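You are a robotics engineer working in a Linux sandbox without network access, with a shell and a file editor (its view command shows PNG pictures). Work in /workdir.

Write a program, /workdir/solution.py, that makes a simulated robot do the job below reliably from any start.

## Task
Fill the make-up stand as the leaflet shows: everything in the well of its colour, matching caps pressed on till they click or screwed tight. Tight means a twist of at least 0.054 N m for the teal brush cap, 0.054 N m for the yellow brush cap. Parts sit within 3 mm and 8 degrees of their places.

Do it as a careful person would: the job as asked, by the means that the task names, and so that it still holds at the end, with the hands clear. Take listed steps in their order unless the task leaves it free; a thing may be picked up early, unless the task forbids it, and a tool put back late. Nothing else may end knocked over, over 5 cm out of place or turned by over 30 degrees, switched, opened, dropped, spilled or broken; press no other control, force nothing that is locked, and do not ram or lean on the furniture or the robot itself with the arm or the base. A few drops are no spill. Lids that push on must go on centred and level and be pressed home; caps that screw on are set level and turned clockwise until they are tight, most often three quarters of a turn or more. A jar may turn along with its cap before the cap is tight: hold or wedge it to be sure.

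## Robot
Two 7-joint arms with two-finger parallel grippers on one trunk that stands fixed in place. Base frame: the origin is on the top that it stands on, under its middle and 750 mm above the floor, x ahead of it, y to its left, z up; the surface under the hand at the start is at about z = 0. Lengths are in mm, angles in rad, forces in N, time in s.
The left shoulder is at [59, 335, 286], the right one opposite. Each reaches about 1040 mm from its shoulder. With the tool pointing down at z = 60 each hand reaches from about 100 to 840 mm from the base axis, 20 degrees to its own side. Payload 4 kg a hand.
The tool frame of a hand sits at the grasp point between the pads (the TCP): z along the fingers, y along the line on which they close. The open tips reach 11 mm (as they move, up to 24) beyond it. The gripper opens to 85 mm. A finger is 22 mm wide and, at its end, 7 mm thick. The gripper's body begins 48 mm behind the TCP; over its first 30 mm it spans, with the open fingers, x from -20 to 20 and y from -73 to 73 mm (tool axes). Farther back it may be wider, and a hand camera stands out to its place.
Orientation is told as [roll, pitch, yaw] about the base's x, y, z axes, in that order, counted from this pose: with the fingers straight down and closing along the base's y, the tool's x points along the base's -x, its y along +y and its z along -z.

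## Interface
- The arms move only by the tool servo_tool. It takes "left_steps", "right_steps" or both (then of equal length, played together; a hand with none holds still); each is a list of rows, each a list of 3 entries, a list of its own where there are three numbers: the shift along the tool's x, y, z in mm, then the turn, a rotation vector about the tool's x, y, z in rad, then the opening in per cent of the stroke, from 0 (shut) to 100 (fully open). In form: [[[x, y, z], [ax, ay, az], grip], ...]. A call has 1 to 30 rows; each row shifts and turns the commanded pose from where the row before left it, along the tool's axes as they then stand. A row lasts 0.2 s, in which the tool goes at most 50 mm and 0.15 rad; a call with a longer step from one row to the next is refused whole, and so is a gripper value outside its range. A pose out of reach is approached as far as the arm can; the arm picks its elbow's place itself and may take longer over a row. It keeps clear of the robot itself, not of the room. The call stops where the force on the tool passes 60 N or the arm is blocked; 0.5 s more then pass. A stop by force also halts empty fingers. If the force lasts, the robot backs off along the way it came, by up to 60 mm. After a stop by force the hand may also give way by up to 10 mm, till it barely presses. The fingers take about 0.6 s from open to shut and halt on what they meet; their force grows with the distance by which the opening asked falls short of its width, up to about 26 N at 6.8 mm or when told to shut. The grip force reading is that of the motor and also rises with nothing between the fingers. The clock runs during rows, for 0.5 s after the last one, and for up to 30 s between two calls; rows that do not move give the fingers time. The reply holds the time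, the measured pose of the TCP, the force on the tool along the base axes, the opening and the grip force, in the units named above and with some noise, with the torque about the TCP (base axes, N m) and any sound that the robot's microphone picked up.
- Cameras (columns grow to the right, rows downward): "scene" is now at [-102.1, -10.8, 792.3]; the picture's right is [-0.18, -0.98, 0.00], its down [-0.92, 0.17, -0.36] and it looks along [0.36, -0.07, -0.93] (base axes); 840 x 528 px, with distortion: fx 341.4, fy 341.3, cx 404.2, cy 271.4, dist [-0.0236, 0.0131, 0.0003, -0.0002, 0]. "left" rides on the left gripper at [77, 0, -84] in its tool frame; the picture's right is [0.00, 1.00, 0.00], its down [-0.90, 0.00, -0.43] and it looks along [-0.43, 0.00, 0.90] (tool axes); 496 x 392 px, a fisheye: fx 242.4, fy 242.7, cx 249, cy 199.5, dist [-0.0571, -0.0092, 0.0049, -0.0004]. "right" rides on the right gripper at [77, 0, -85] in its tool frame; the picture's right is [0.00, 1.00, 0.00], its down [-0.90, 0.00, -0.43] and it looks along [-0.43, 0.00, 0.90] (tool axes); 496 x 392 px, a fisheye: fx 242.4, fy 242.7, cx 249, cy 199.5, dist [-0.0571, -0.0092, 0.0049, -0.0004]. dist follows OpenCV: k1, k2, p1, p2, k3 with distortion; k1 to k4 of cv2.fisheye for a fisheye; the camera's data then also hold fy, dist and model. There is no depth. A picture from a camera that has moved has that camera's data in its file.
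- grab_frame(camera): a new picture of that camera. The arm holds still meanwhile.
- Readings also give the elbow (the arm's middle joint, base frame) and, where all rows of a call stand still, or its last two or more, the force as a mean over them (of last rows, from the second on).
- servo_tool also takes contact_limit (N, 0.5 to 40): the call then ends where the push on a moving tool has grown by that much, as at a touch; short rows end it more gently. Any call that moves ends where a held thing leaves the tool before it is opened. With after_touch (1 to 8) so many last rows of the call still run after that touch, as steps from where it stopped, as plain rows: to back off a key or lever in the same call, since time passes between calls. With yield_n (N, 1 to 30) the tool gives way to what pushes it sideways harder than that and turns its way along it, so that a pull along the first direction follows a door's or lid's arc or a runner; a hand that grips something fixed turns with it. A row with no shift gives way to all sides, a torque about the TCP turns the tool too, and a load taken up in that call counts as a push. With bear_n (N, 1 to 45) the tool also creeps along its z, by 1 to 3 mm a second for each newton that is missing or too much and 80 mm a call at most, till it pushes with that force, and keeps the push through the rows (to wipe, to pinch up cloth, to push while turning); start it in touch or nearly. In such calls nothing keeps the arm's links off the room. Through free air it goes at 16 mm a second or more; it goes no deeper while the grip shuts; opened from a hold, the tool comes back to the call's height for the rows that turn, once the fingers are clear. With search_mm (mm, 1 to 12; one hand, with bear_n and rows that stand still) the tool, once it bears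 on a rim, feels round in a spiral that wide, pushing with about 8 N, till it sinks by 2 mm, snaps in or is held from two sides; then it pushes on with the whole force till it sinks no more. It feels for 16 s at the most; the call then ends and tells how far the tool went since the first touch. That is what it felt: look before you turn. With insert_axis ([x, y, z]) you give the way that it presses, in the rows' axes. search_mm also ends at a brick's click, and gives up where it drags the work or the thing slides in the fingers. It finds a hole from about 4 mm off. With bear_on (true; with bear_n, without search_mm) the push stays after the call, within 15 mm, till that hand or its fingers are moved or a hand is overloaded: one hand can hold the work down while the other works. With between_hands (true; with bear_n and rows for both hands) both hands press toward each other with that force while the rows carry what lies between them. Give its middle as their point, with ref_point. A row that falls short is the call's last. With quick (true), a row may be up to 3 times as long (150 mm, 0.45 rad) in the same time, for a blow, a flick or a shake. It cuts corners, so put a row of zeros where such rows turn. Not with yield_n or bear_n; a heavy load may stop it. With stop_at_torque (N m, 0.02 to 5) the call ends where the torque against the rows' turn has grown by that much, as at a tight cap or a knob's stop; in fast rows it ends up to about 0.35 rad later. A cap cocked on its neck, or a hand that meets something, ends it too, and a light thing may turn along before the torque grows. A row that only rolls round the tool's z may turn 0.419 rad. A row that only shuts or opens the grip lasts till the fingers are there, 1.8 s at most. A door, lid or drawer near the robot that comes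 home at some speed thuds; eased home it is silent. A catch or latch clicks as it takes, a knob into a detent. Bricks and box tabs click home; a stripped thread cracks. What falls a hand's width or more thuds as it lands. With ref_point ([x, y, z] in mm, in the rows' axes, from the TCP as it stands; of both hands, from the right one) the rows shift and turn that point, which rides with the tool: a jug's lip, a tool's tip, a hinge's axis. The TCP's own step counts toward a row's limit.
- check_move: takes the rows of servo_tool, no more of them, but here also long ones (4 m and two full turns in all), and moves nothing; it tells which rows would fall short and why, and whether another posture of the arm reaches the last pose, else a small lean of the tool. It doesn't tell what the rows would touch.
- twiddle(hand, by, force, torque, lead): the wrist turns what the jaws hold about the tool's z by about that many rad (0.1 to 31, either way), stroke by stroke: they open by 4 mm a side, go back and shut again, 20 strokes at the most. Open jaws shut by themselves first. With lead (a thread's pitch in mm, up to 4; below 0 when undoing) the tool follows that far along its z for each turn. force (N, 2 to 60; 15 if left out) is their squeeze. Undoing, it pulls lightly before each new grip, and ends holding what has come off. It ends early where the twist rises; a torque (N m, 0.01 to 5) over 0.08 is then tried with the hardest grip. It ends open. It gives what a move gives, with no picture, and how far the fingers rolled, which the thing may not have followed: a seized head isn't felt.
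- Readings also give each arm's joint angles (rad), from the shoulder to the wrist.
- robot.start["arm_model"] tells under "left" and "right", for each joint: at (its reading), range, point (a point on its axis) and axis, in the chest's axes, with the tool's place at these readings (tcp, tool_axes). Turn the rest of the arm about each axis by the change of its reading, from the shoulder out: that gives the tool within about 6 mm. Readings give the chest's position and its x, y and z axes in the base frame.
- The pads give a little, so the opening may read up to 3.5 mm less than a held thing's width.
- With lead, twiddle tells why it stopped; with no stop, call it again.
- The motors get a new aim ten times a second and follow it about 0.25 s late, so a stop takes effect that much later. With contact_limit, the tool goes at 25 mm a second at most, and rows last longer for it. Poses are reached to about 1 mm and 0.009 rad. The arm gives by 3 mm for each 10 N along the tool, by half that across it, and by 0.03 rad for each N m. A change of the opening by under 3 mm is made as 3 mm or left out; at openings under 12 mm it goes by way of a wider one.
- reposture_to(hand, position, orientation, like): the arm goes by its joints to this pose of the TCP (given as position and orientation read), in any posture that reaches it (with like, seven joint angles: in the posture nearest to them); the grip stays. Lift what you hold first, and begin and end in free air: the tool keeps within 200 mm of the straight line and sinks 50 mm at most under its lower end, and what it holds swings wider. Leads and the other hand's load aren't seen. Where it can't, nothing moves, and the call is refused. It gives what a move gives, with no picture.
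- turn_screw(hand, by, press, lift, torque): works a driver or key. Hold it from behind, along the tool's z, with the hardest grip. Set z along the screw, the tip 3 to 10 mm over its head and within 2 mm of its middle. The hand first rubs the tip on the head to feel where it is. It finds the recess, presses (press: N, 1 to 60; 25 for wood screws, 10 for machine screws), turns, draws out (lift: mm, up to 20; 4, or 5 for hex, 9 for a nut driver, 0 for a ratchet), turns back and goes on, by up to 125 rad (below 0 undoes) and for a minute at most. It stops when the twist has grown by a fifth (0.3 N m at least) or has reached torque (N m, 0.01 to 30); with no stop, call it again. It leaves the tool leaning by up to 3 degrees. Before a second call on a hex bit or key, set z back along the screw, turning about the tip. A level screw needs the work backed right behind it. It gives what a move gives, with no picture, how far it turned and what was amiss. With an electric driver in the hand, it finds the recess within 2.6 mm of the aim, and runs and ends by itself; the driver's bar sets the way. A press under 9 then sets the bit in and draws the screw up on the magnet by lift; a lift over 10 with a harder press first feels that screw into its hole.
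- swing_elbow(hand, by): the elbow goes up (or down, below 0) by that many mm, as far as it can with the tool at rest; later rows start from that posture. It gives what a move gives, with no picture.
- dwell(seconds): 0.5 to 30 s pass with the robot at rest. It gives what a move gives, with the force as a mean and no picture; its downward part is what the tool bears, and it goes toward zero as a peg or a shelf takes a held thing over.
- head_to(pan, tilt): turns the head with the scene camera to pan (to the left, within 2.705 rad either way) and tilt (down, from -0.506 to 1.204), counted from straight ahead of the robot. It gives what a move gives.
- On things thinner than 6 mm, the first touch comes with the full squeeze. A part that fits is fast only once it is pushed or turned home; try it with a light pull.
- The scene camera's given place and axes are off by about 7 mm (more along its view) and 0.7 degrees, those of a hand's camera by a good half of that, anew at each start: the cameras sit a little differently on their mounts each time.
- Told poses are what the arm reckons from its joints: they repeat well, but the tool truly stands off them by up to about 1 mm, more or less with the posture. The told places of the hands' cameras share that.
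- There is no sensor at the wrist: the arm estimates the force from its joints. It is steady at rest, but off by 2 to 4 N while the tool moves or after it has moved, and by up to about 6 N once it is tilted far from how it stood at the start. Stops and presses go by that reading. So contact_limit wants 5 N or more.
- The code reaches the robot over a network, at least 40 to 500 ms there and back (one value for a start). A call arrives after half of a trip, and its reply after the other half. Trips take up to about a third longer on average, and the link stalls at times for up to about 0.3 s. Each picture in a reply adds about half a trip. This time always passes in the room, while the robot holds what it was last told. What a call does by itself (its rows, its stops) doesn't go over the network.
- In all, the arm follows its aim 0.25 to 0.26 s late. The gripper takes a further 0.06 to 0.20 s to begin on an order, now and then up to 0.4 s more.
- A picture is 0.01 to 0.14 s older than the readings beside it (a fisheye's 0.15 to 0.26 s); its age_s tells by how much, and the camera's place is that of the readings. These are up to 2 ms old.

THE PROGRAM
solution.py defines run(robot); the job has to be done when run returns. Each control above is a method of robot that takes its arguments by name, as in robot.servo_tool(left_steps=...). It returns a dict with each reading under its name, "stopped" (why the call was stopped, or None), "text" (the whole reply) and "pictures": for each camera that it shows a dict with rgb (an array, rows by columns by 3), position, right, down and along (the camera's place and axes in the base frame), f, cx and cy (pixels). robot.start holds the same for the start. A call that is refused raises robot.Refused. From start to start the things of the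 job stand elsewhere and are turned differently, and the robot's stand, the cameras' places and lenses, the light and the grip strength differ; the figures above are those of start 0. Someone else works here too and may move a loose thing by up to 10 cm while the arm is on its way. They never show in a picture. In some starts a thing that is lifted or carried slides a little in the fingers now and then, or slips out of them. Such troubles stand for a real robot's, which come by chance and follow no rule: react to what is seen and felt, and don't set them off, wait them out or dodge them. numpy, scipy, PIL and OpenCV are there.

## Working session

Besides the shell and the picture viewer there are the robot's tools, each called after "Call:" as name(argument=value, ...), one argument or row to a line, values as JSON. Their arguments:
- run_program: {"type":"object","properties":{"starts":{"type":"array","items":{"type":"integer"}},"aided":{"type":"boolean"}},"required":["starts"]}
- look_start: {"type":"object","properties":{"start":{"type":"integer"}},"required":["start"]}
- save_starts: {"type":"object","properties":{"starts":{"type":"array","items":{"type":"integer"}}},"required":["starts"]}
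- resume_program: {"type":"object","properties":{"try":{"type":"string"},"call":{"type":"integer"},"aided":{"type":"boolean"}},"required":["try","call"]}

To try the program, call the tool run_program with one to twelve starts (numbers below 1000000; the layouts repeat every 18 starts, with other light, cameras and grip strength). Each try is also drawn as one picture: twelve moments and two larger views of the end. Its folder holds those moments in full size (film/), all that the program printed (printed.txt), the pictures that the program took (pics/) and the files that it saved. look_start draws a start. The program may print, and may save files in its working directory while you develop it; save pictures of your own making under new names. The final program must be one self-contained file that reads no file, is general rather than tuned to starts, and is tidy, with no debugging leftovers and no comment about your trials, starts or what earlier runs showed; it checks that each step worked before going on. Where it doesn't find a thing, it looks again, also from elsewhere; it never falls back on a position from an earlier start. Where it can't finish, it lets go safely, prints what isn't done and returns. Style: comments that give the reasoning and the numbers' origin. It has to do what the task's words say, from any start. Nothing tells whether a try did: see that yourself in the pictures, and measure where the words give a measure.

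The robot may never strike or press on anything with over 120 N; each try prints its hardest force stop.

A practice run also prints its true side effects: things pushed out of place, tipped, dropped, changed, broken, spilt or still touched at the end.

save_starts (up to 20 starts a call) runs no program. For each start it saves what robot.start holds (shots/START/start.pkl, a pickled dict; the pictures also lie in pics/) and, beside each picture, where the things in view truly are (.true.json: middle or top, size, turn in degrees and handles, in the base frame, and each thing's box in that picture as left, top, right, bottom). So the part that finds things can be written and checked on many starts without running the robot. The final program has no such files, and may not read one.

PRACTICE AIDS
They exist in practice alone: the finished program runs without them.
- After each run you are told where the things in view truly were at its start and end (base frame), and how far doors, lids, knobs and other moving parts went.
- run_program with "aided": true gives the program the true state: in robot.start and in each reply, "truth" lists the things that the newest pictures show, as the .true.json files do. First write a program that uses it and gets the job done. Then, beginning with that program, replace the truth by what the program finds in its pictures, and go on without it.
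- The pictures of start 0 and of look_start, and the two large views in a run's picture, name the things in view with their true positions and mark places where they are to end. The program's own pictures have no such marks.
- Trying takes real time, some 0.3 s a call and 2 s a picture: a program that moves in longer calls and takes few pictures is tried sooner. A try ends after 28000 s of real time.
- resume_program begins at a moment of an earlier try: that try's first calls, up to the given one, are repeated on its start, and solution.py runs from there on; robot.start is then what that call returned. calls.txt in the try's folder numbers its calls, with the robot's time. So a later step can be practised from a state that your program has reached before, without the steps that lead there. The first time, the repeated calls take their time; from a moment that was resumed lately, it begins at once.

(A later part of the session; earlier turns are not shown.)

Call:
run_program(
  starts=[8,10],
  aided=true,
)

```text
start 8: the program ran to its end; ended at 962 s after 443 calls; force stops 0; side effects: none; picture: runs/014_start8/film.png
truly, at the start (base frame, mm): make-up stand middle [281.0, 87.0, 15.0], turned -179.0 degrees; pink lipstick middle [287.0, 217.0, 44.0], turned 14.0 degrees; red lipstick middle [335.0, 255.0, 44.0], turned 89.0 degrees; purple lipstick middle [280.0, 281.0, 44.0], turned 63.0 degrees; orange lipstick middle [204.0, 217.0, 44.0], turned -41.0 degrees; teal nail polish middle [206.0, 336.0, 33.0], turned -135.0 degrees; yellow nail polish middle [391.0, 321.0, 33.0], turned 28.0 degrees; blue blusher brush middle [385.0, 260.0, 65.0], turned 90.0 degrees; pink lipstick cap middle [293.0, -277.0, 30.0], turned 135.0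 degrees; red lipstick cap middle [395.0, -260.0, 30.0], turned 76.0 degrees; purple lipstick cap middle [205.0, -291.0, 30.0], turned -159.0 degrees; orange lipstick cap middle [219.0, -166.0, 30.0], turned 53.0 degrees; teal brush cap middle [357.0, -114.0, 18.0], turned 75.0 degrees; yellow brush cap middle [192.0, -217.0, 16.0], turned -98.0 degrees; cream trolley middle [488.0, 575.0, 382.0], turned -90.0 degrees; make-up stand leaflet middle [547.0, 58.0, 133.0], turned -95.0 degrees
truly, at the end (base frame, mm): make-up stand middle [281.0, 87.0, 15.0], turned -179.0 degrees; pink lipstick middle [355.0, 110.0, 50.0], turned 20.0 degrees; red lipstick middle [348.0, -253.0, 18.0], turned 61.0 degrees; purple lipstick middle [256.0, 109.0, 50.0], turned 64.0 degrees; orange lipstick middle [207.0, 108.0, 50.0], turned -40.0 degrees; teal nail polish middle [338.0, 54.0, 39.0], turned 180.0 degrees; yellow nail polish middle [226.0, 52.0, 39.0], turned -1.0 degrees; blue blusher brush middle [385.0, 260.0, 65.0], turned 90.0 degrees; pink lipstick cap middle [355.0, 110.0, 72.0], turned 138.0 degrees; red lipstick cap middle [328.0, -242.0, 18.0], turned 61.0 degrees; purple lipstick cap middle [205.0, -291.0, 30.0], turned -159.0 degrees; orange lipstick cap middle [219.0, -166.0, 30.0], turned 53.0 degrees; teal brush cap middle [338.0, 54.0, 60.0], turned 75.0 degrees; yellow brush cap middle [226.0, 52.0, 60.0], turned 145.0 degrees; make-up stand leaflet middle [547.0, 58.0, 133.0], turned -95.0 degrees; make-up stand fittings board middle [310.0, -210.0, 17.0], turned -90.0 degrees
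truly, parts that move: trolley castor turns from 0 (shut) to 360 (open) degrees: -5 at the start, -5 to -5 on the way, -5 at the end; top white drawer unit drawer slides from 0 (shut) to 475 (open) mm: 0 at the start, 0 to 0 on the way, 0 at the end
done 9 hitches 69

start 10: the program ran to its end; ended at 4014 s after 1798 calls; force stops 0; side effects: trolley was pushed out of place; picture: runs/014_start10/film.png
truly, at the start (base frame, mm): make-up stand middle [260.0, -17.0, 15.0], turned 98.0 degrees; pink lipstick middle [281.0, 163.0, 44.0], turned 36.0 degrees; red lipstick middle [156.0, 243.0, 9.0], turned -92.0 degrees; purple lipstick middle [322.0, 210.0, 44.0], turned 33.0 degrees; orange lipstick middle [267.0, 223.0, 44.0], turned 62.0 degrees; teal nail polish middle [357.0, 333.0, 33.0], turned -55.0 degrees; yellow nail polish middle [380.0, 265.0, 33.0], turned -6.0 degrees; blue blusher brush middle [385.0, 210.0, 65.0], turned 90.0 degrees; pink lipstick cap middle [234.0, -266.0, 30.0], turned -51.0 degrees; red lipstick cap middle [443.0, -306.0, 10.0], turned -101.0 degrees; purple lipstick cap middle [391.0, -322.0, 30.0], turned 57.0 degrees; orange lipstick cap middle [293.0, -184.0, 30.0], turned -135.0 degrees; teal brush cap middle [312.0, -248.0, 18.0], turned -136.0 degrees; yellow brush cap middle [223.0, -195.0, 18.0], turned -36.0 degrees; make-up stand leaflet middle [557.0, 13.0, 133.0], turned -90.0 degrees; make-up stand parts board middle [310.0, 240.0, 16.0], turned -90.0 degrees
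truly, at the end (base frame, mm): make-up stand middle [260.0, -17.0, 15.0], turned 98.0 degrees; pink lipstick middle [293.0, -87.0, 50.0], turned 30.0 degrees; red lipstick middle [286.0, -39.0, 50.0], turned -83.0 degrees; purple lipstick middle [345.0, 44.0, 36.0], turned 44.0 degrees; orange lipstick middle [272.0, 62.0, 50.0], turned 66.0 degrees; teal nail polish middle [234.0, -77.0, 39.0], turned -82.0 degrees; yellow nail polish middle [219.0, 34.0, 39.0], turned 7.0 degrees; blue blusher brush middle [219.0, -22.0, 71.0], turned 30.0 degrees; pink lipstick cap middle [293.0, -87.0, 72.0], turned -52.0 degrees; red lipstick cap middle [286.0, -39.0, 72.0], turned 8.0 degrees; purple lipstick cap middle [391.0, -322.0, 30.0], turned 57.0 degrees; orange lipstick cap middle [272.0, 62.0, 72.0], turned 54.0 degrees; teal brush cap middle [234.0, -77.0, 60.0], turned -122.0 degrees; yellow brush cap middle [219.0, 34.0, 60.0], turned -139.0 degrees; make-up stand parts board middle [308.0, 223.0, 16.0], turned -95.0 degrees; make-up stand fittings board middle [310.0, -260.0, 17.0], turned -90.0 degrees
truly, parts that move: trolley castor turns from 0 (shut) to 360 (open) degrees: 0 at the start, -140.3 to 121.2 on the way, 121.2 at the end; trolley wheel turns from 0 (shut) to 360 (open) degrees: 0 at the start, -221.9 to 56.5 on the way, -221.9 at the end; top white drawer unit drawer slides from 0 (shut) to 475 (open) mm: 0 at the start, 0 to 0 on the way, 0 at the end
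done 10 hitches 100
```

```bash
cd /workdir && cut -c1-170 runs/014_start8/log.txt | grep -v ' pic ' | head -150
```

```text
    0.0 ROOM [456.  66.] [315. 477.] [309.  291.1] [ 308.1 -230.4]
    4.3 #1 r follow_route.move 8 [307.8  30.5 180.1] F [0.8 0.3 0. ] w 0.0
    7.1 #3 r look_round.move 8 [308.2  30.3 179.9] F [ 0.5  0.2 -0.7] w 0.0
   10.1 #5 r look_round.move 8 [308.4  30.6 179.5] F [ 0.3  0.5 -0.1] w 0.0
   10.1 MOUNT [-0.   1.9 -9.2] 0.08
   10.1 stand moved inf err [-0.3  0.9  0.1] tilt 0/0
   17.0 #7 r travel.follow_route.reposture 0 [ 541.9 -453.3  376.3] F [ 0.1 -1.2  0.7] w 0.0 miss 0.02
   23.6 #8 r travel.follow_route.reposture 0 [ 308.2 -230.6  219.9] F [ 0.3  0.3 -1. ] w 0.0 miss 0.05
   24.9 #9 r follow_route.move 4 [ 308.3 -230.4  220. ] F [ 0.3  0.  -1.8] w 0.0
   27.5 #11 r look_round.move 7 [ 308.1 -230.7  220. ] F [ 0.1  0.4 -0.1] w 0.0
   30.3 #13 r look_round.move 7 [ 308.2 -230.7  219.7] F [0.1 0.6 0.6] w 0.0
   33.2 #15 r look_round.move 7 [ 308.2 -230.7  219.9] F [-0.2 -0.8  0. ] w 0.0
   36.9 #17 l travel.follow_route.reposture 0 [280.1  87.8 180.4] F [-2.2  0.3  0.3] w 85.1 miss 0.01
   38.2 #18 l follow_route.move 4 [281.1  88.6 180.2] F [-1.9 -0.3  0.8] w 0.0
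   41.1 #20 l look_round.move 8 [280.6  87.4 179.7] F [-2.2  1.6  1.1] w 0.0
   44.0 #22 l look_round.move 8 [280.9  87.6 179.6] F [-1.1  1.4  2.2] w 0.0
   44.0 MOUNT [ 3.5 -1.   0.9] 0.1
   52.5 #24 l travel.follow_route.reposture 0 [308.9 290.8 219.8] F [-1.4  0.6 -0.2] w 0.0 miss 0.23
   53.9 #25 l follow_route.move 4 [309.  290.7 219.8] F [-1.4  0.6 -0.2] w 0.0
   56.8 #27 l look_round.move 7 [308.9 291.1 220.3] F [-1.3  1.3 -0.1] w 0.0
   59.7 #29 l look_round.move 7 [309.  290.9 219.9] F [-2.6  1.5  0.1] w 0.0
   62.6 #31 l look_round.move 7 [309.  290.9 219.8] F [-0.3  2.2  1.6] w 0.0
   62.6 ROOM [456.  66.] [303. 477.] [310.4 290.4] [ 309.7 -209.3]
   62.6 FOUND teal nail polish [205.8 336.4  32.4] z[0.0, -0.0, 1.0] err [-0.2  0.4 -0.6] tilt 0/0
   62.6 FOUND yellow nail polish [391.  321.4  32.6] z[-0.0, -0.0, 1.0] err [ 0.   0.4 -0.4] tilt 0/0
   62.6 FOUND teal brush cap [ 356.7 -113.7   18. ] z[0.97, -0.24, -0.03] err [-0.3  0.3 -0. ] tilt 92/92
   62.6 FOUND yellow brush cap [ 172.7 -207.    10.3] z[0.88, -0.48, -0.03] err [-19.3  10.   -5.7] tilt 92/105
   62.6 FOUND pink lipstick [287.1 217.3  43.8] z[-0.0, -0.0, 1.0] err [ 0.1  0.3 -0.2] tilt 0/0
   62.6 FOUND red lipstick [334.8 255.2  43.8] z[-0.0, 0.0, 1.0] err [-0.2  0.2 -0.2] tilt 0/0
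   62.6 FOUND purple lipstick [279.9 281.2  43.8] z[0.0, -0.0, 1.0] err [-0.1  0.2 -0.2] tilt 0/0
   62.6 FOUND orange lipstick [204.3 217.3  43.6] z[0.0, -0.0, 1.0] err [ 0.3  0.3 -0.4] tilt 0/0
   62.6 FOUND pink lipstick cap [ 292.1 -276.4   29.7] z[-0.0, 0.0, 1.0] err [-0.9  0.6 -0.3] tilt 0/0
   62.6 FOUND red lipstick cap [ 393.9 -259.7   29.5] z[-0.0, 0.0, 1.0] err [-1.1  0.3 -0.5] tilt 0/0
   62.6 FOUND purple lipstick cap [ 204.8 -290.1   29.6] z[0.0, 0.0, 1.0] err [-0.2  0.9 -0.4] tilt 0/0
   62.6 FOUND orange lipstick cap [ 218.4 -165.2   29.7] z[0.0, -0.0, 1.0] err [-0.6  0.8 -0.3] tilt 0/0
   62.6 FOUND blue blusher brush [385.5 260.5  65. ] z[0.01, 0.0, 1.0] err [ 0.5  0.5 -0. ] tilt 1/0
   62.6 PLAN 0.5s teal nail polish [205.8 336.4  32.4] z[0.0, -0.0, 1.0] left (24, 0) 0.4 40.0 -> None
   86.8 #33 l travel.follow_route.reposture 0 [221.8 320.5 173.6] F [-2.2  0.1 -0.4] w 0.0 miss 0.13
   88.2 #34 l follow_route.move 4 [221.7 320.4 173.5] F [-1.2 -0.8 -1. ] w 40.1
   88.2 refit teal nail polish [-0.   0.4  0. ] 1.0deg err [-0.3  0.8 -0.6] tilt 0/0
   89.4 #36 l approach.move 2 [221.8 320.5 173.4] F [-1.8  0.  -1.1] w 40.1
   93.4 #37 l lower.feel 17 [221.9 321.2  89.5] F [-1.9 -0.4  2.9] w 40.1
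   94.4 #38 l approach.lower 2 [222.  321.1  89.6] F [-1.8 -0.4  3. ] w 40.1
   94.4 refit teal nail polish [ 0.  -0.2  0. ] 0.4deg err [-0.2  0.6 -0.6] tilt 0/0
   95.7 #40 l approach.move 2 [222.  321.2  89.6] F [-1.8 -0.4  3. ] w 40.1
   98.0 #41 l lower.feel 9 [210.7 331.9  53.4] F [-0.4 -0.2  1.3] w 40.1
   99.0 #42 l approach.lower 2 [210.8 331.9  53.5] F [-0.5 -0.2  1.4] w 40.1
  100.4 #43 l take.grip 2 [210.8 331.8  53.6] F [-1.6  0.   0.9] w 27.9
  100.4 inhand teal nail polish low [ 5.5  0.  -3.8] -7.2deg err [ 0.  -0.3 -0.5] tilt 0/0
  103.4 #45 l withdraw.move 11 [210.6 331.6 196.3] F [-0.8  1.6 -1. ] w 27.9
  103.4 inhand teal nail polish low [0.6 0.  0.1] -0.2deg err [-0.3  0.5 -0.8] tilt 0/0
  105.8 #47 r follow_route.move 7 [ 380.5 -329.9  299.9] F [ 0.   1.1 -1. ] w 0.0
  108.4 #48 l travel.follow_route.reposture 0 [337.6  46.5 196.6] F [-1.5  1.6 -0.3] w 27.9 miss 0.15
  109.8 #49 l follow_route.move 4 [338.5  47.2 196.4] F [-1.6  1.7 -0.7] w 27.9
  109.8 inhand teal nail polish low [0.7 0.  0.4] -0.4deg err [ 0.4  0.2 -0.7] tilt 0/0
  111.5 #51 l line_up.move 4 [338.   48.5 196.3] F [-0.3 -0.3 -0.6] w 27.9
  116.5 #52 l lower.feel 22 [337.7  47.5  89.9] F [-1.3  1.5  1. ] w 27.9
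  117.4 #53 l insert.lower 2 [337.7  47.4  90.2] F [-1.3  1.5  0.8] w 27.9
  117.4 inhand teal nail polish low [0.7 0.  0.1] -0.5deg err [-0.4  0.2 -1. ] tilt 0/0
  119.2 #55 l line_up.move 4 [337.7  47.5  90.1] F [-1.3  1.5  0.9] w 27.9
  121.5 #56 l insert.feel 8 [337.7  47.3  59.3] F [-1.6  2.5 -0.8] w 27.9 stopped in row 8 (left hand): TOUCH
  122.9 #57 l release.grip 2 [337.7  47.3  59.2] F [-1.3  2.2 -1.7] w 40.1
  125.7 #58 l withdraw.move 11 [337.8  30.5 172.6] F [-1.2  1.   1.1] w 40.1
  125.7 refit teal nail polish [ 0.3 -0.1 -0. ] 0.2deg err [-0.2  0.3  0. ] tilt 0/0
  125.7 PLAN 0.5s yellow nail polish [391.  321.4  32.6] z[-0.0, -0.0, 1.0] left (0, 0) 0.3 40.0 -> None
  129.1 #60 l follow_route.move 10 [390.9 320.8 175.7] F [-1.9  0.4 -2. ] w 40.1
  129.1 refit yellow nail polish [-0.4  0.1  0. ] 0.0deg err [-0.3  0.5 -0.4] tilt 0/0
  130.4 #62 l approach.move 2 [390.7 320.8 174.5] F [-3.3  0.4 -0.8] w 40.1
  134.4 #63 l lower.feel 17 [390.5 321.1  89.6] F [-2.8  2.   0.9] w 40.1
  135.4 #64 l approach.lower 2 [390.7 321.5  90. ] F [-2.9  2.3  0.5] w 40.1
  135.4 refit yellow nail polish [-0.  -0.3  0. ] 0.5deg err [-0.4  0.2 -0.4] tilt 0/0
  136.8 #66 l approach.move 2 [390.7 321.5  89.9] F [-2.2  2.3  0.2] w 40.1
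  139.2 #67 l lower.feel 9 [390.2 321.5  50.1] F [-2.5  0.4  1.2] w 40.1
  140.1 #68 l approach.lower 2 [390.5 321.4  50.3] F [-2.4  0.5  1.3] w 40.1
  141.5 #69 l take.grip 2 [390.6 321.4  50.3] F [-1.6  0.8  2.3] w 27.9
  141.5 inhand yellow nail polish low [ 1.7  0.  -2.3] 0.5deg err [-0.2  0.2 -0.4] tilt 0/0
  144.6 #71 l withdraw.move 11 [391.2 321.5 193.2] F [-2.8  0.6  0.4] w 27.9
  144.6 inhand yellow nail polish low [-0.3  0.   0.2] 0.5deg err [-0.6  0.3 -0.5] tilt 0/0
  147.4 #73 l follow_route.move 10 [225.1  53.  192.6] F [-1.2  0.8  0.3] w 27.9
  147.4 inhand yellow nail polish low [-0.3  0.  -0.2] 0.1deg err [ 0.1 -0.2 -0.1] tilt 0/0
  149.1 #75 l line_up.move 4 [226.1  53.5 192.4] F [-1.3  0.5  0.1] w 27.9
  154.1 #76 l lower.feel 22 [226.2  53.9  86.9] F [-3.   1.1  1.4] w 27.9
  155.1 #77 l insert.lower 2 [226.2  53.9  86.8] F [-2.9  1.2  1.5] w 27.9
  155.1 inhand yellow nail polish low [-1.   0.  -0.6] 6.8deg err [0.2 0.7 0.1] tilt 0/0
  157.2 #79 l line_up.move 6 [226.1  57.2  86.8] F [-0.8  3.2  0.4] w 27.9
  159.4 #80 l insert.feel 8 [226.1  57.5  57.5] F [-1.5  1.2  4.1] w 27.9 stopped in row 8 (left hand): TOUCH
  160.6 #81 l release.grip 2 [226.1  57.5  57.4] F [-1.5  1.4  3. ] w 40.1
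  163.4 #82 l withdraw.move 11 [226.1  57.4 175.4] F [-1.2  0.4 -0.3] w 40.1
  163.4 refit yellow nail polish [0.8 0.1 0. ] 2.0deg err [0.1 1.4 0. ] tilt 0/0
  163.4 PLAN 2.2s teal brush cap [ 356.7 -113.7   18. ] z[0.97, -0.24, -0.03] right (90, 1) 0.4 32.0 -> [324.5 -50.5  10.3] z[0.5, -0.87, -0.03]
  168.3 #84 r follow_route.move 9 [ 382.  -120.   175.4] F [ 0.2 -0.7 -0.5] w 31.9
  168.3 refit teal brush cap [-0.5  0.5  0. ] 1.0deg err [-0.8  0.7 -0. ] tilt 92/92
  169.6 #86 r approach.move 2 [ 382.1 -120.1  175.6] F [-0.2 -1.1 -0.3] w 31.9
  174.4 #87 r lower.feel 21 [ 381.  -119.9   72.4] F [ 0.1 -1.  -0.6] w 31.9
  175.4 #88 r approach.lower 2 [ 381.2 -119.8   72.9] F [ 0.  -1.  -0.6] w 31.9
  175.4 refit teal brush cap [0.2 0.2 0. ] 0.1deg err [-0.6  0.9 -0. ] tilt 92/92
  176.8 #90 r approach.move 2 [ 381.2 -119.8   72.9] F [ 0.1 -1.  -0.6] w 31.9
  179.2 #91 r lower.feel 9 [ 380.4 -119.1   33.1] F [-0.3 -1.1  0.7] w 31.9
  180.1 #92 r approach.lower 2 [ 380.4 -119.    33.4] F [-0.3 -1.1  0.8] w 31.9
  181.5 #93 r take.grip 2 [ 380.4 -119.    33.4] F [-0.3 -1.2  0.8] w 18.8
  181.5 inhand teal brush cap low [-0.9  0.   0.5] -0.7deg err [-0.4  0.4 -0. ] tilt 92/92
  184.6 #95 r withdraw.move 11 [ 380.  -119.6  174.6] F [-0.2 -0.8  0.1] w 18.8
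  184.6 inhand teal brush cap low [-0.2  0.   0.1] -0.0deg err [-0.8  0.8  0.2] tilt 92/92
  184.6 PRINT teal brush cap: the hand can't put the teal brush cap there as it holds it
  184.6 PRINT teal brush cap: the hand can't put the teal brush cap there as it holds it
  184.6 PRINT teal brush cap: the hand can't put the teal brush cap there as it holds it
  184.6 PRINT teal brush cap: the hand can't put the teal brush cap there as it holds it
  184.6 PRINT teal brush cap: the hand can't put the teal brush cap there as it holds it
  184.6 PRINT teal brush cap: the hand can't put the teal brush cap there as it holds it
  193.4 #97 r deliver.feel 30 [ 378.9 -119.3   33.2] F [ 0.2 -0.9  1.5] w 18.8 stopped in row 30 (right hand): TOUCH
  194.6 #98 r deliver.grip 2 [ 378.9 -119.3   33.2] F [ 0.3 -0.6  0.7] w 32.5
  194.6 PRINT brush cap: it is out of the hand
  197.3 #99 r withdraw.move 11 [ 379.6 -119.7  174.9] F [ 0.5  0.3 -0.6] w 32.5
  203.7 #100 r travel.follow_route.reposture 0 [ 379.1 -119.1  219.7] F [1.1 0.2 0. ] w 32.5 miss 0.03
  205.1 #101 r follow_route.move 4 [ 379.1 -119.1  219.6] F [1.1 0.2 0.1] w 0.0
  207.6 #103 r look_round.move 7 [ 378.6 -119.2  219.9] F [0.5 0.5 0. ] w 0.0
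  210.1 #105 r look_round.move 7 [ 379.1 -119.2  220.3] F [-0.3  0.1 -0.5] w 0.0
  212.7 #107 r look_round.move 7 [ 379.1 -119.4  219.6] F [ 0.2 -0.1 -0.3] w 0.0
  212.7 FOUND teal brush cap [ 355.  -112.9   18. ] z[0.97, -0.25, -0.03] err [-1.   0.1  0. ] tilt 92/92
  212.7 PLAN 2.2s teal brush cap [ 355.  -112.9   18. ] z[0.97, -0.25, -0.03] right (90, 1) 0.4 32.0 -> [324.5 -50.5  10.3] z[0.5, -0.87, -0.03]
  219.8 #109 r follow_route.reposture.reposture 0 [ 297.8 -231.8  189.6] F [-1.1  0.9 -1.4] w 0.0 miss 0.04
  223.6 #110 r follow_route.reposture.reposture 0 [ 372.  -274.2  251.3] F [-0.7  0.4 -1.2] w 0.0 miss 0.0
  227.7 #111 r travel.follow_route.reposture 0 [ 380.4 -119.1  175.4] F [ 0.2  0.4 -1.1] w 0.0 miss 0.02
  229.5 #112 r follow_route.move 4 [ 380.2 -119.   175.1] F [ 0.   0.5 -0.7] w 31.9
  229.5 refit teal brush cap [-0.1  0.1  0. ] 0.4deg err [-1.   0.1  0. ] tilt 92/92
  230.8 #114 r approach.move 2 [ 380.2 -119.   175.1] F [-0.1  0.6 -0.7] w 31.9
  235.6 #115 r lower.feel 21 [ 378.6 -119.2   72.8] F [ 0.8  0.  -0.6] w 31.9
  236.6 #116 r approach.lower 2 [ 378.9 -119.2   73.1] F [ 0.8  0.  -0.6] w 31.9
  236.6 refit teal brush cap [0.1 0.3 0. ] 0.2deg err [-0.9  0.5  0. ] tilt 92/92
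  238.0 #118 r approach.move 2 [ 378.9 -119.3   73. ] F [ 0.7  0.2 -0.5] w 31.9
  240.4 #119 r lower.feel 9 [ 378.4 -118.9   33.2] F [ 0.  -0.1  0.3] w 31.9
  241.4 #120 r approach.lower 2 [ 378.4 -118.9   33.2] F [ 0.  -0.2  0.2] w 31.9
  242.5 #121 r take.grip 2 [ 378.4 -118.9   33.3] F [ 0.  -0.1  0.5] w 18.8
  242.5 inhand teal brush cap low [-1.4  0.   0.5] -0.7deg err [-0.9  0.4  0.1] tilt 92/92
  245.6 #123 r withdraw.move 11 [ 378.7 -118.5  174.8] F [0.2 0.  0.1] w 18.8
  245.6 inhand teal brush cap low [-0.5  0.   0.5] 0.3deg err [-1.6  0.8 -0.4] tilt 92/92
  245.6 PRINT teal brush cap: the hand can't put the teal brush cap there as it holds it
  245.6 PRINT teal brush cap: the hand can't put the teal brush cap there as it holds it
  245.6 PRINT teal brush cap: the hand can't put the teal brush cap there as it holds it
  245.6 PRINT teal brush cap: the hand can't put the teal brush cap there as it holds it
  245.6 PRINT teal brush cap: the hand can't put the teal brush cap there as it holds it
  245.6 PRINT teal brush cap: the hand can't put the teal brush cap there as it holds it
  254.3 #125 r deliver.feel 30 [ 377.1 -118.6   33.2] F [0.2 0.2 0.6] w 18.8 stopped in row 30 (right hand): TOUCH
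  255.5 #126 r deliver.grip 2 [ 377.2 -118.7   33.2] F [ 0.5  0.1 -0.1] w 32.5
  255.5 PRINT brush cap: it is out of the hand
  258.3 #127 r withdraw.move 11 [ 378.9 -119.3  175.8] F [ 0.5  1.1 -1.7] w 32.5
  260.7 #128 r follow_route.move 8 [ 376.9 -118.2  220. ] F [ 0.7 -0.2 -0.8] w 0.0
  263.1 #130 r look_round.move 7 [ 377.1 -118.7  220.3] F [ 0.2 -0.1 -0.8] w 0.0
  265.7 #132 r look_round.move 7 [ 377.1 -118.7  219.5] F [ 0.3 -0.3  0.2] w 0.0
  268.2 #134 r look_round.move 7 [ 377.1 -118.6  220.1] F [ 0.3 -0.1 -0.7] w 0.0
```

```bash
cd /workdir
for s in 8 10; do grep 'PRINT\|LOSE\|REFUSED' runs/014_start$s/log.txt | cut -c1-150 | awk '{t=$1;$1="";if(!($0 in c)){o[n++]=$0;f[$0]=t};c[$0]++} END{for(i=0;i<n;i++)print f[o[i]],"x"c[o[i]],o[i]}'; echo; done; grep -h 'twiddle\|heard\|press' runs/014_start*/log.txt | cut -c1-210 | head -24
```

```text
184.6 x12  PRINT teal brush cap: the hand can't put the teal brush cap there as it holds it
194.6 x2  PRINT brush cap: it is out of the hand
465.3 x1  PRINT brush cap: the yellow brush cap points the other way
538.9 x1  REFUSED reposture_to it found no way there; nothing moved
890.9 x1  PRINT red lipstick cap: the right arm stopped: it fell short
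893.3 x1  PRINT lipstick cap: the right arm stopped: it fell short
921.4 x5  PRINT the right arm can't make way
921.4 x4  PRINT the left arm can't make way
921.4 x6  PRINT purple lipstick cap: the hand can't put the purple lipstick cap there as it holds it
959.2 x1  PRINT lipstick cap: it is out of the hand
962.0 x23  PRINT lipstick cap: the left arm can't make way
962.0 x12  PRINT blusher brush: the right arm can't make way
962.0 x1  PRINT Stopped: the right arm can't make way
962.0 x1  PRINT Not done: red lipstick cap, purple lipstick cap, orange lipstick cap, blue blusher brush

132.8 x2  PRINT nail polish: the stand is not in sight
206.2 x1  LOSE teal brush cap
206.2 x2  PRINT brush cap: something has been moved
262.4 x12  REFUSED reposture_to it found no way there; nothing moved
265.0 x20  PRINT teal brush cap: the hand can't put the teal brush cap there as it holds it
333.7 x3  PRINT brush cap: it is out of the hand
737.3 x1  PRINT teal brush cap: the teal brush cap doesn't go in
803.6 x1  PRINT teal brush cap: something has been moved
1013.9 x1  PRINT brush cap: the right arm stopped: it fell short
1013.9 x1  PRINT lipstick: the left arm has no free way to [184. 243. 174.]
1065.0 x16  LOSE blue blusher brush
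1065.0 x1  PRINT red lipstick: something has been moved
1150.2 x1  PRINT red lipstick: the hand can't put the red lipstick there as it holds it
1276.1 x5  PRINT pink lipstick: the hand can't put the pink lipstick there as it holds it
1425.8 x24  PRINT purple lipstick: the hand can't put the purple lipstick there as it holds it
1995.9 x1  PRINT lipstick cap: the stand is not in sight
2084.3 x1  PRINT red lipstick cap: the hand can't put the red lipstick cap there as it holds it
2101.4 x1  PRINT lipstick cap: it is out of the hand
2206.6 x1  PRINT red lipstick cap: the red lipstick cap doesn't go in
2316.2 x2  PRINT orange lipstick cap: the hand can't put the orange lipstick cap there as it holds it
2503.3 x15  PRINT blusher brush: the blue blusher brush is not where it was
3692.0 x11  PRINT blue blusher brush: the hand can't put the blue blusher brush there as it holds it
3704.7 x2  PRINT blusher brush: it is out of the hand
3724.1 x1  PRINT the left arm stopped: stopped (left hand): the arm was blocked (upper arm on something outside); the commanded pose is now the measured
3824.8 x1  PRINT blue blusher brush: the blue blusher brush doesn't go in
3957.4 x1  PRINT the left hand can't get over [200. 390.]
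4011.9 x1  PRINT Stopped: the left arm can't change its posture: it found no way there; nothing moved
4011.9 x1  PRINT Not done: purple lipstick, purple lipstick cap, blue blusher brush

  649.7 #244 r advance.screw_tight.twiddle 0 [218.1  34.   92.1] F [-0.4  0.8 -1.5] w 28.3 fingers rolled: 12.392 strokes: 6 stopped: the twist at the wrist rose to the torque asked for
  661.6 #245 r advance.screw_tight.twiddle 0 [218.2  34.2  92.1] F [ 0.3  0.  -1.4] w 28.8 fingers rolled: 0.035 strokes: 2 stopped: the twist at the wrist rose to the torque asked for
  968.5 #357 r advance.screw_tight.twiddle 0 [233.6 -77.6  97.3] F [-0.8  2.  -1.3] w 29.6 fingers rolled: 13.998 strokes: 5
  995.3 #358 r advance.screw_tight.twiddle 0 [234.  -78.1  96.2] F [ 1.8  1.  -0.1] w 28.3 fingers rolled: 3.176 strokes: 3 stopped: the twist at the wrist rose to the torque asked for
 1007.3 #359 r advance.screw_tight.twiddle 0 [233.6 -78.1  96.2] F [ 1.2 -1.4 -2.6] w 28.3 fingers rolled: 0.035 strokes: 2 stopped: the twist at the wrist rose to the torque asked for
 2284.3 #948 r press.feel 8 [297.8 -84.8  93.8] F [-1.7 -0.2 -1.9] w 19.5 heard: snap stopped in row 6 (right hand): TOUCH
 2285.3 #949 r insert.press 1 [297.7 -84.9  93.5] F [-1.1  0.  -2.8] w 19.5
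 2286.6 #950 r press.move 2 [297.6 -84.9  93.6] F [-0.9  0.1 -2.8] w 19.5
 2416.8 #1014 r press.feel 8 [271.6  62.5  79. ] F [-0.9  0.   1.9] w 19.9 stopped in row 6 (right hand): TOUCH
 2417.8 #1015 r insert.press 1 [270.8  61.9  78.8] F [ 0.   0.5 -0.7] w 19.9
 2420.7 #1016 r press.feel 9 [271.3  61.7  77.8] F [ 0.1 -0.6 -0.8] w 19.5 heard: snap stopped in row 9 (right hand): TOUCH
 2421.7 #1017 r insert.press 1 [271.3  61.8  77.8] F [ 0.2 -0.5 -1.2] w 19.5
 2423.0 #1018 r press.move 2 [271.3  61.8  77.8] F [ 0.1 -0.5 -1.2] w 19.5
 2483.0 #1048 l press.feel 8 [286. -39.  79.] F [-0.5  0.4  3.2] w 20.4 heard: snap stopped in row 6 (left hand): TOUCH
 2484.1 #1049 l insert.press 1 [286.  -39.   79.5] F [-0.9  0.8  3.4] w 20.4
 2485.3 #1050 l press.move 2 [286.  -39.   79.4] F [-0.8  0.7  3.1] w 20.4
  436.0 #194 r advance.screw_tight.twiddle 0 [337.2  53.2  93.2] F [ 0.9 -0.4 -0.8] w 28.3 fingers rolled: 12.514 strokes: 7 stopped: the twist at the wrist rose to the torque asked for
  446.9 #195 r advance.screw_tight.twiddle 0 [337.3  53.6  93.4] F [-0.2 -0.3  0.2] w 28.3 fingers rolled: 0.035 strokes: 2 stopped: the twist at the wrist rose to the torque asked for
  630.2 #262 r advance.screw_tight.twiddle 0 [225.4  52.1  91.9] F [ 0.2 -0.4 -0.9] w 28.3 fingers rolled: 12.497 strokes: 6 stopped: the twist at the wrist rose to the torque asked for
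  641.3 #263 r advance.screw_tight.twiddle 0 [225.   52.6  91.8] F [-0.6 -0.4 -1.1] w 28.9 fingers rolled: 0.035 strokes: 2 stopped: the twist at the wrist rose to the torque asked for
  848.1 #392 r press.feel 8 [357.1 108.9  78.6] F [-1.2 -0.1 -0.7] w 19.9 heard: snap stopped in row 7 (right hand): TOUCH
  848.9 #393 r insert.press 1 [356.2 108.5  78.4] F [-1.  -0.1 -1.2] w 19.9
  849.8 #394 r press.move 2 [355.8 108.5  78.5] F [ 0.1  1.2 -1.7] w 19.9
  887.8 #419 r press.feel 8 [305.9 110.2  78.7] F [-0.3  0.5  1.3] w 19.6 stopped in row 7 (right hand): TOUCH
```

```bash
cd /workdir && wc -l src/* && cat build.sh && ls tmp runs
```

```text
   194 src/a_kin.py
   131 src/b_things.py
   287 src/c_view.py
   204 src/d_find.py
   140 src/e_scene.py
   287 src/f_arm.py
   287 src/g_plan.py
   218 src/h_look.py
   308 src/i_job.py
  2056 total
#!/bin/bash
# build.sh [dev [extra files]]
cd /workdir
{ cat src/a_kin.py; for f in src/[b-z]_*.py; do echo; echo; tail -n +2 $f; done; } > tmp/built.py
if [ "$1" = dev ]; then shift; cat tmp/built.py tmp/devwrap.py "$@" > solution.py; else cp tmp/built.py solution.py; fi
python3 -m py_compile solution.py && wc -l solution.py
runs:
002_start2
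003_start2
004_start9
005_start14
005_start15
005_start3
005_start5
006_start0
006_start1
006_start11
006_start12
006_start13
006_start16
006_start17
006_start2
006_start4
006_start6
006_start7
006_start8
007_start9
008_start9
009_start9
010_start9
011_start9
012_start9
013_start13
014_start10
014_start8

tmp:
arm.py
base0.py
built.py
cam.py
data.py
dev.py
devwrap.py
e0.py
e1.py
e2.py
e3.py
found0.pkl
found1.pkl
found11.pkl
found12.pkl
found13.pkl
found14.pkl
found15.pkl
found16.pkl
found17.pkl
found2.pkl
found3.pkl
found4.pkl
found5.pkl
found6.pkl
found7.pkl
found8.pkl
m.png
m0.png
m1.png
m2.png
mount9left.npy
mount9right.npy
mounts.pkl
o.png
o1.png
room0.pkl
room1.pkl
room11.pkl
room12.pkl
room13.pkl
room14.pkl
room15.pkl
room16.pkl
room17.pkl
room2.pkl
room3.pkl
room4.pkl
room5.pkl
room6.pkl
room7.pkl
room8.pkl
samples.pkl
show.py
t1.py
t10.py
t11.py
t12.py
t13.py
t14.py
t15.py
t16.py
t17.py
t18.py
t19.py
t2.py
t3.py
t4.py
t5.py
t6.py
t7.py
t8.py
t9.py
```

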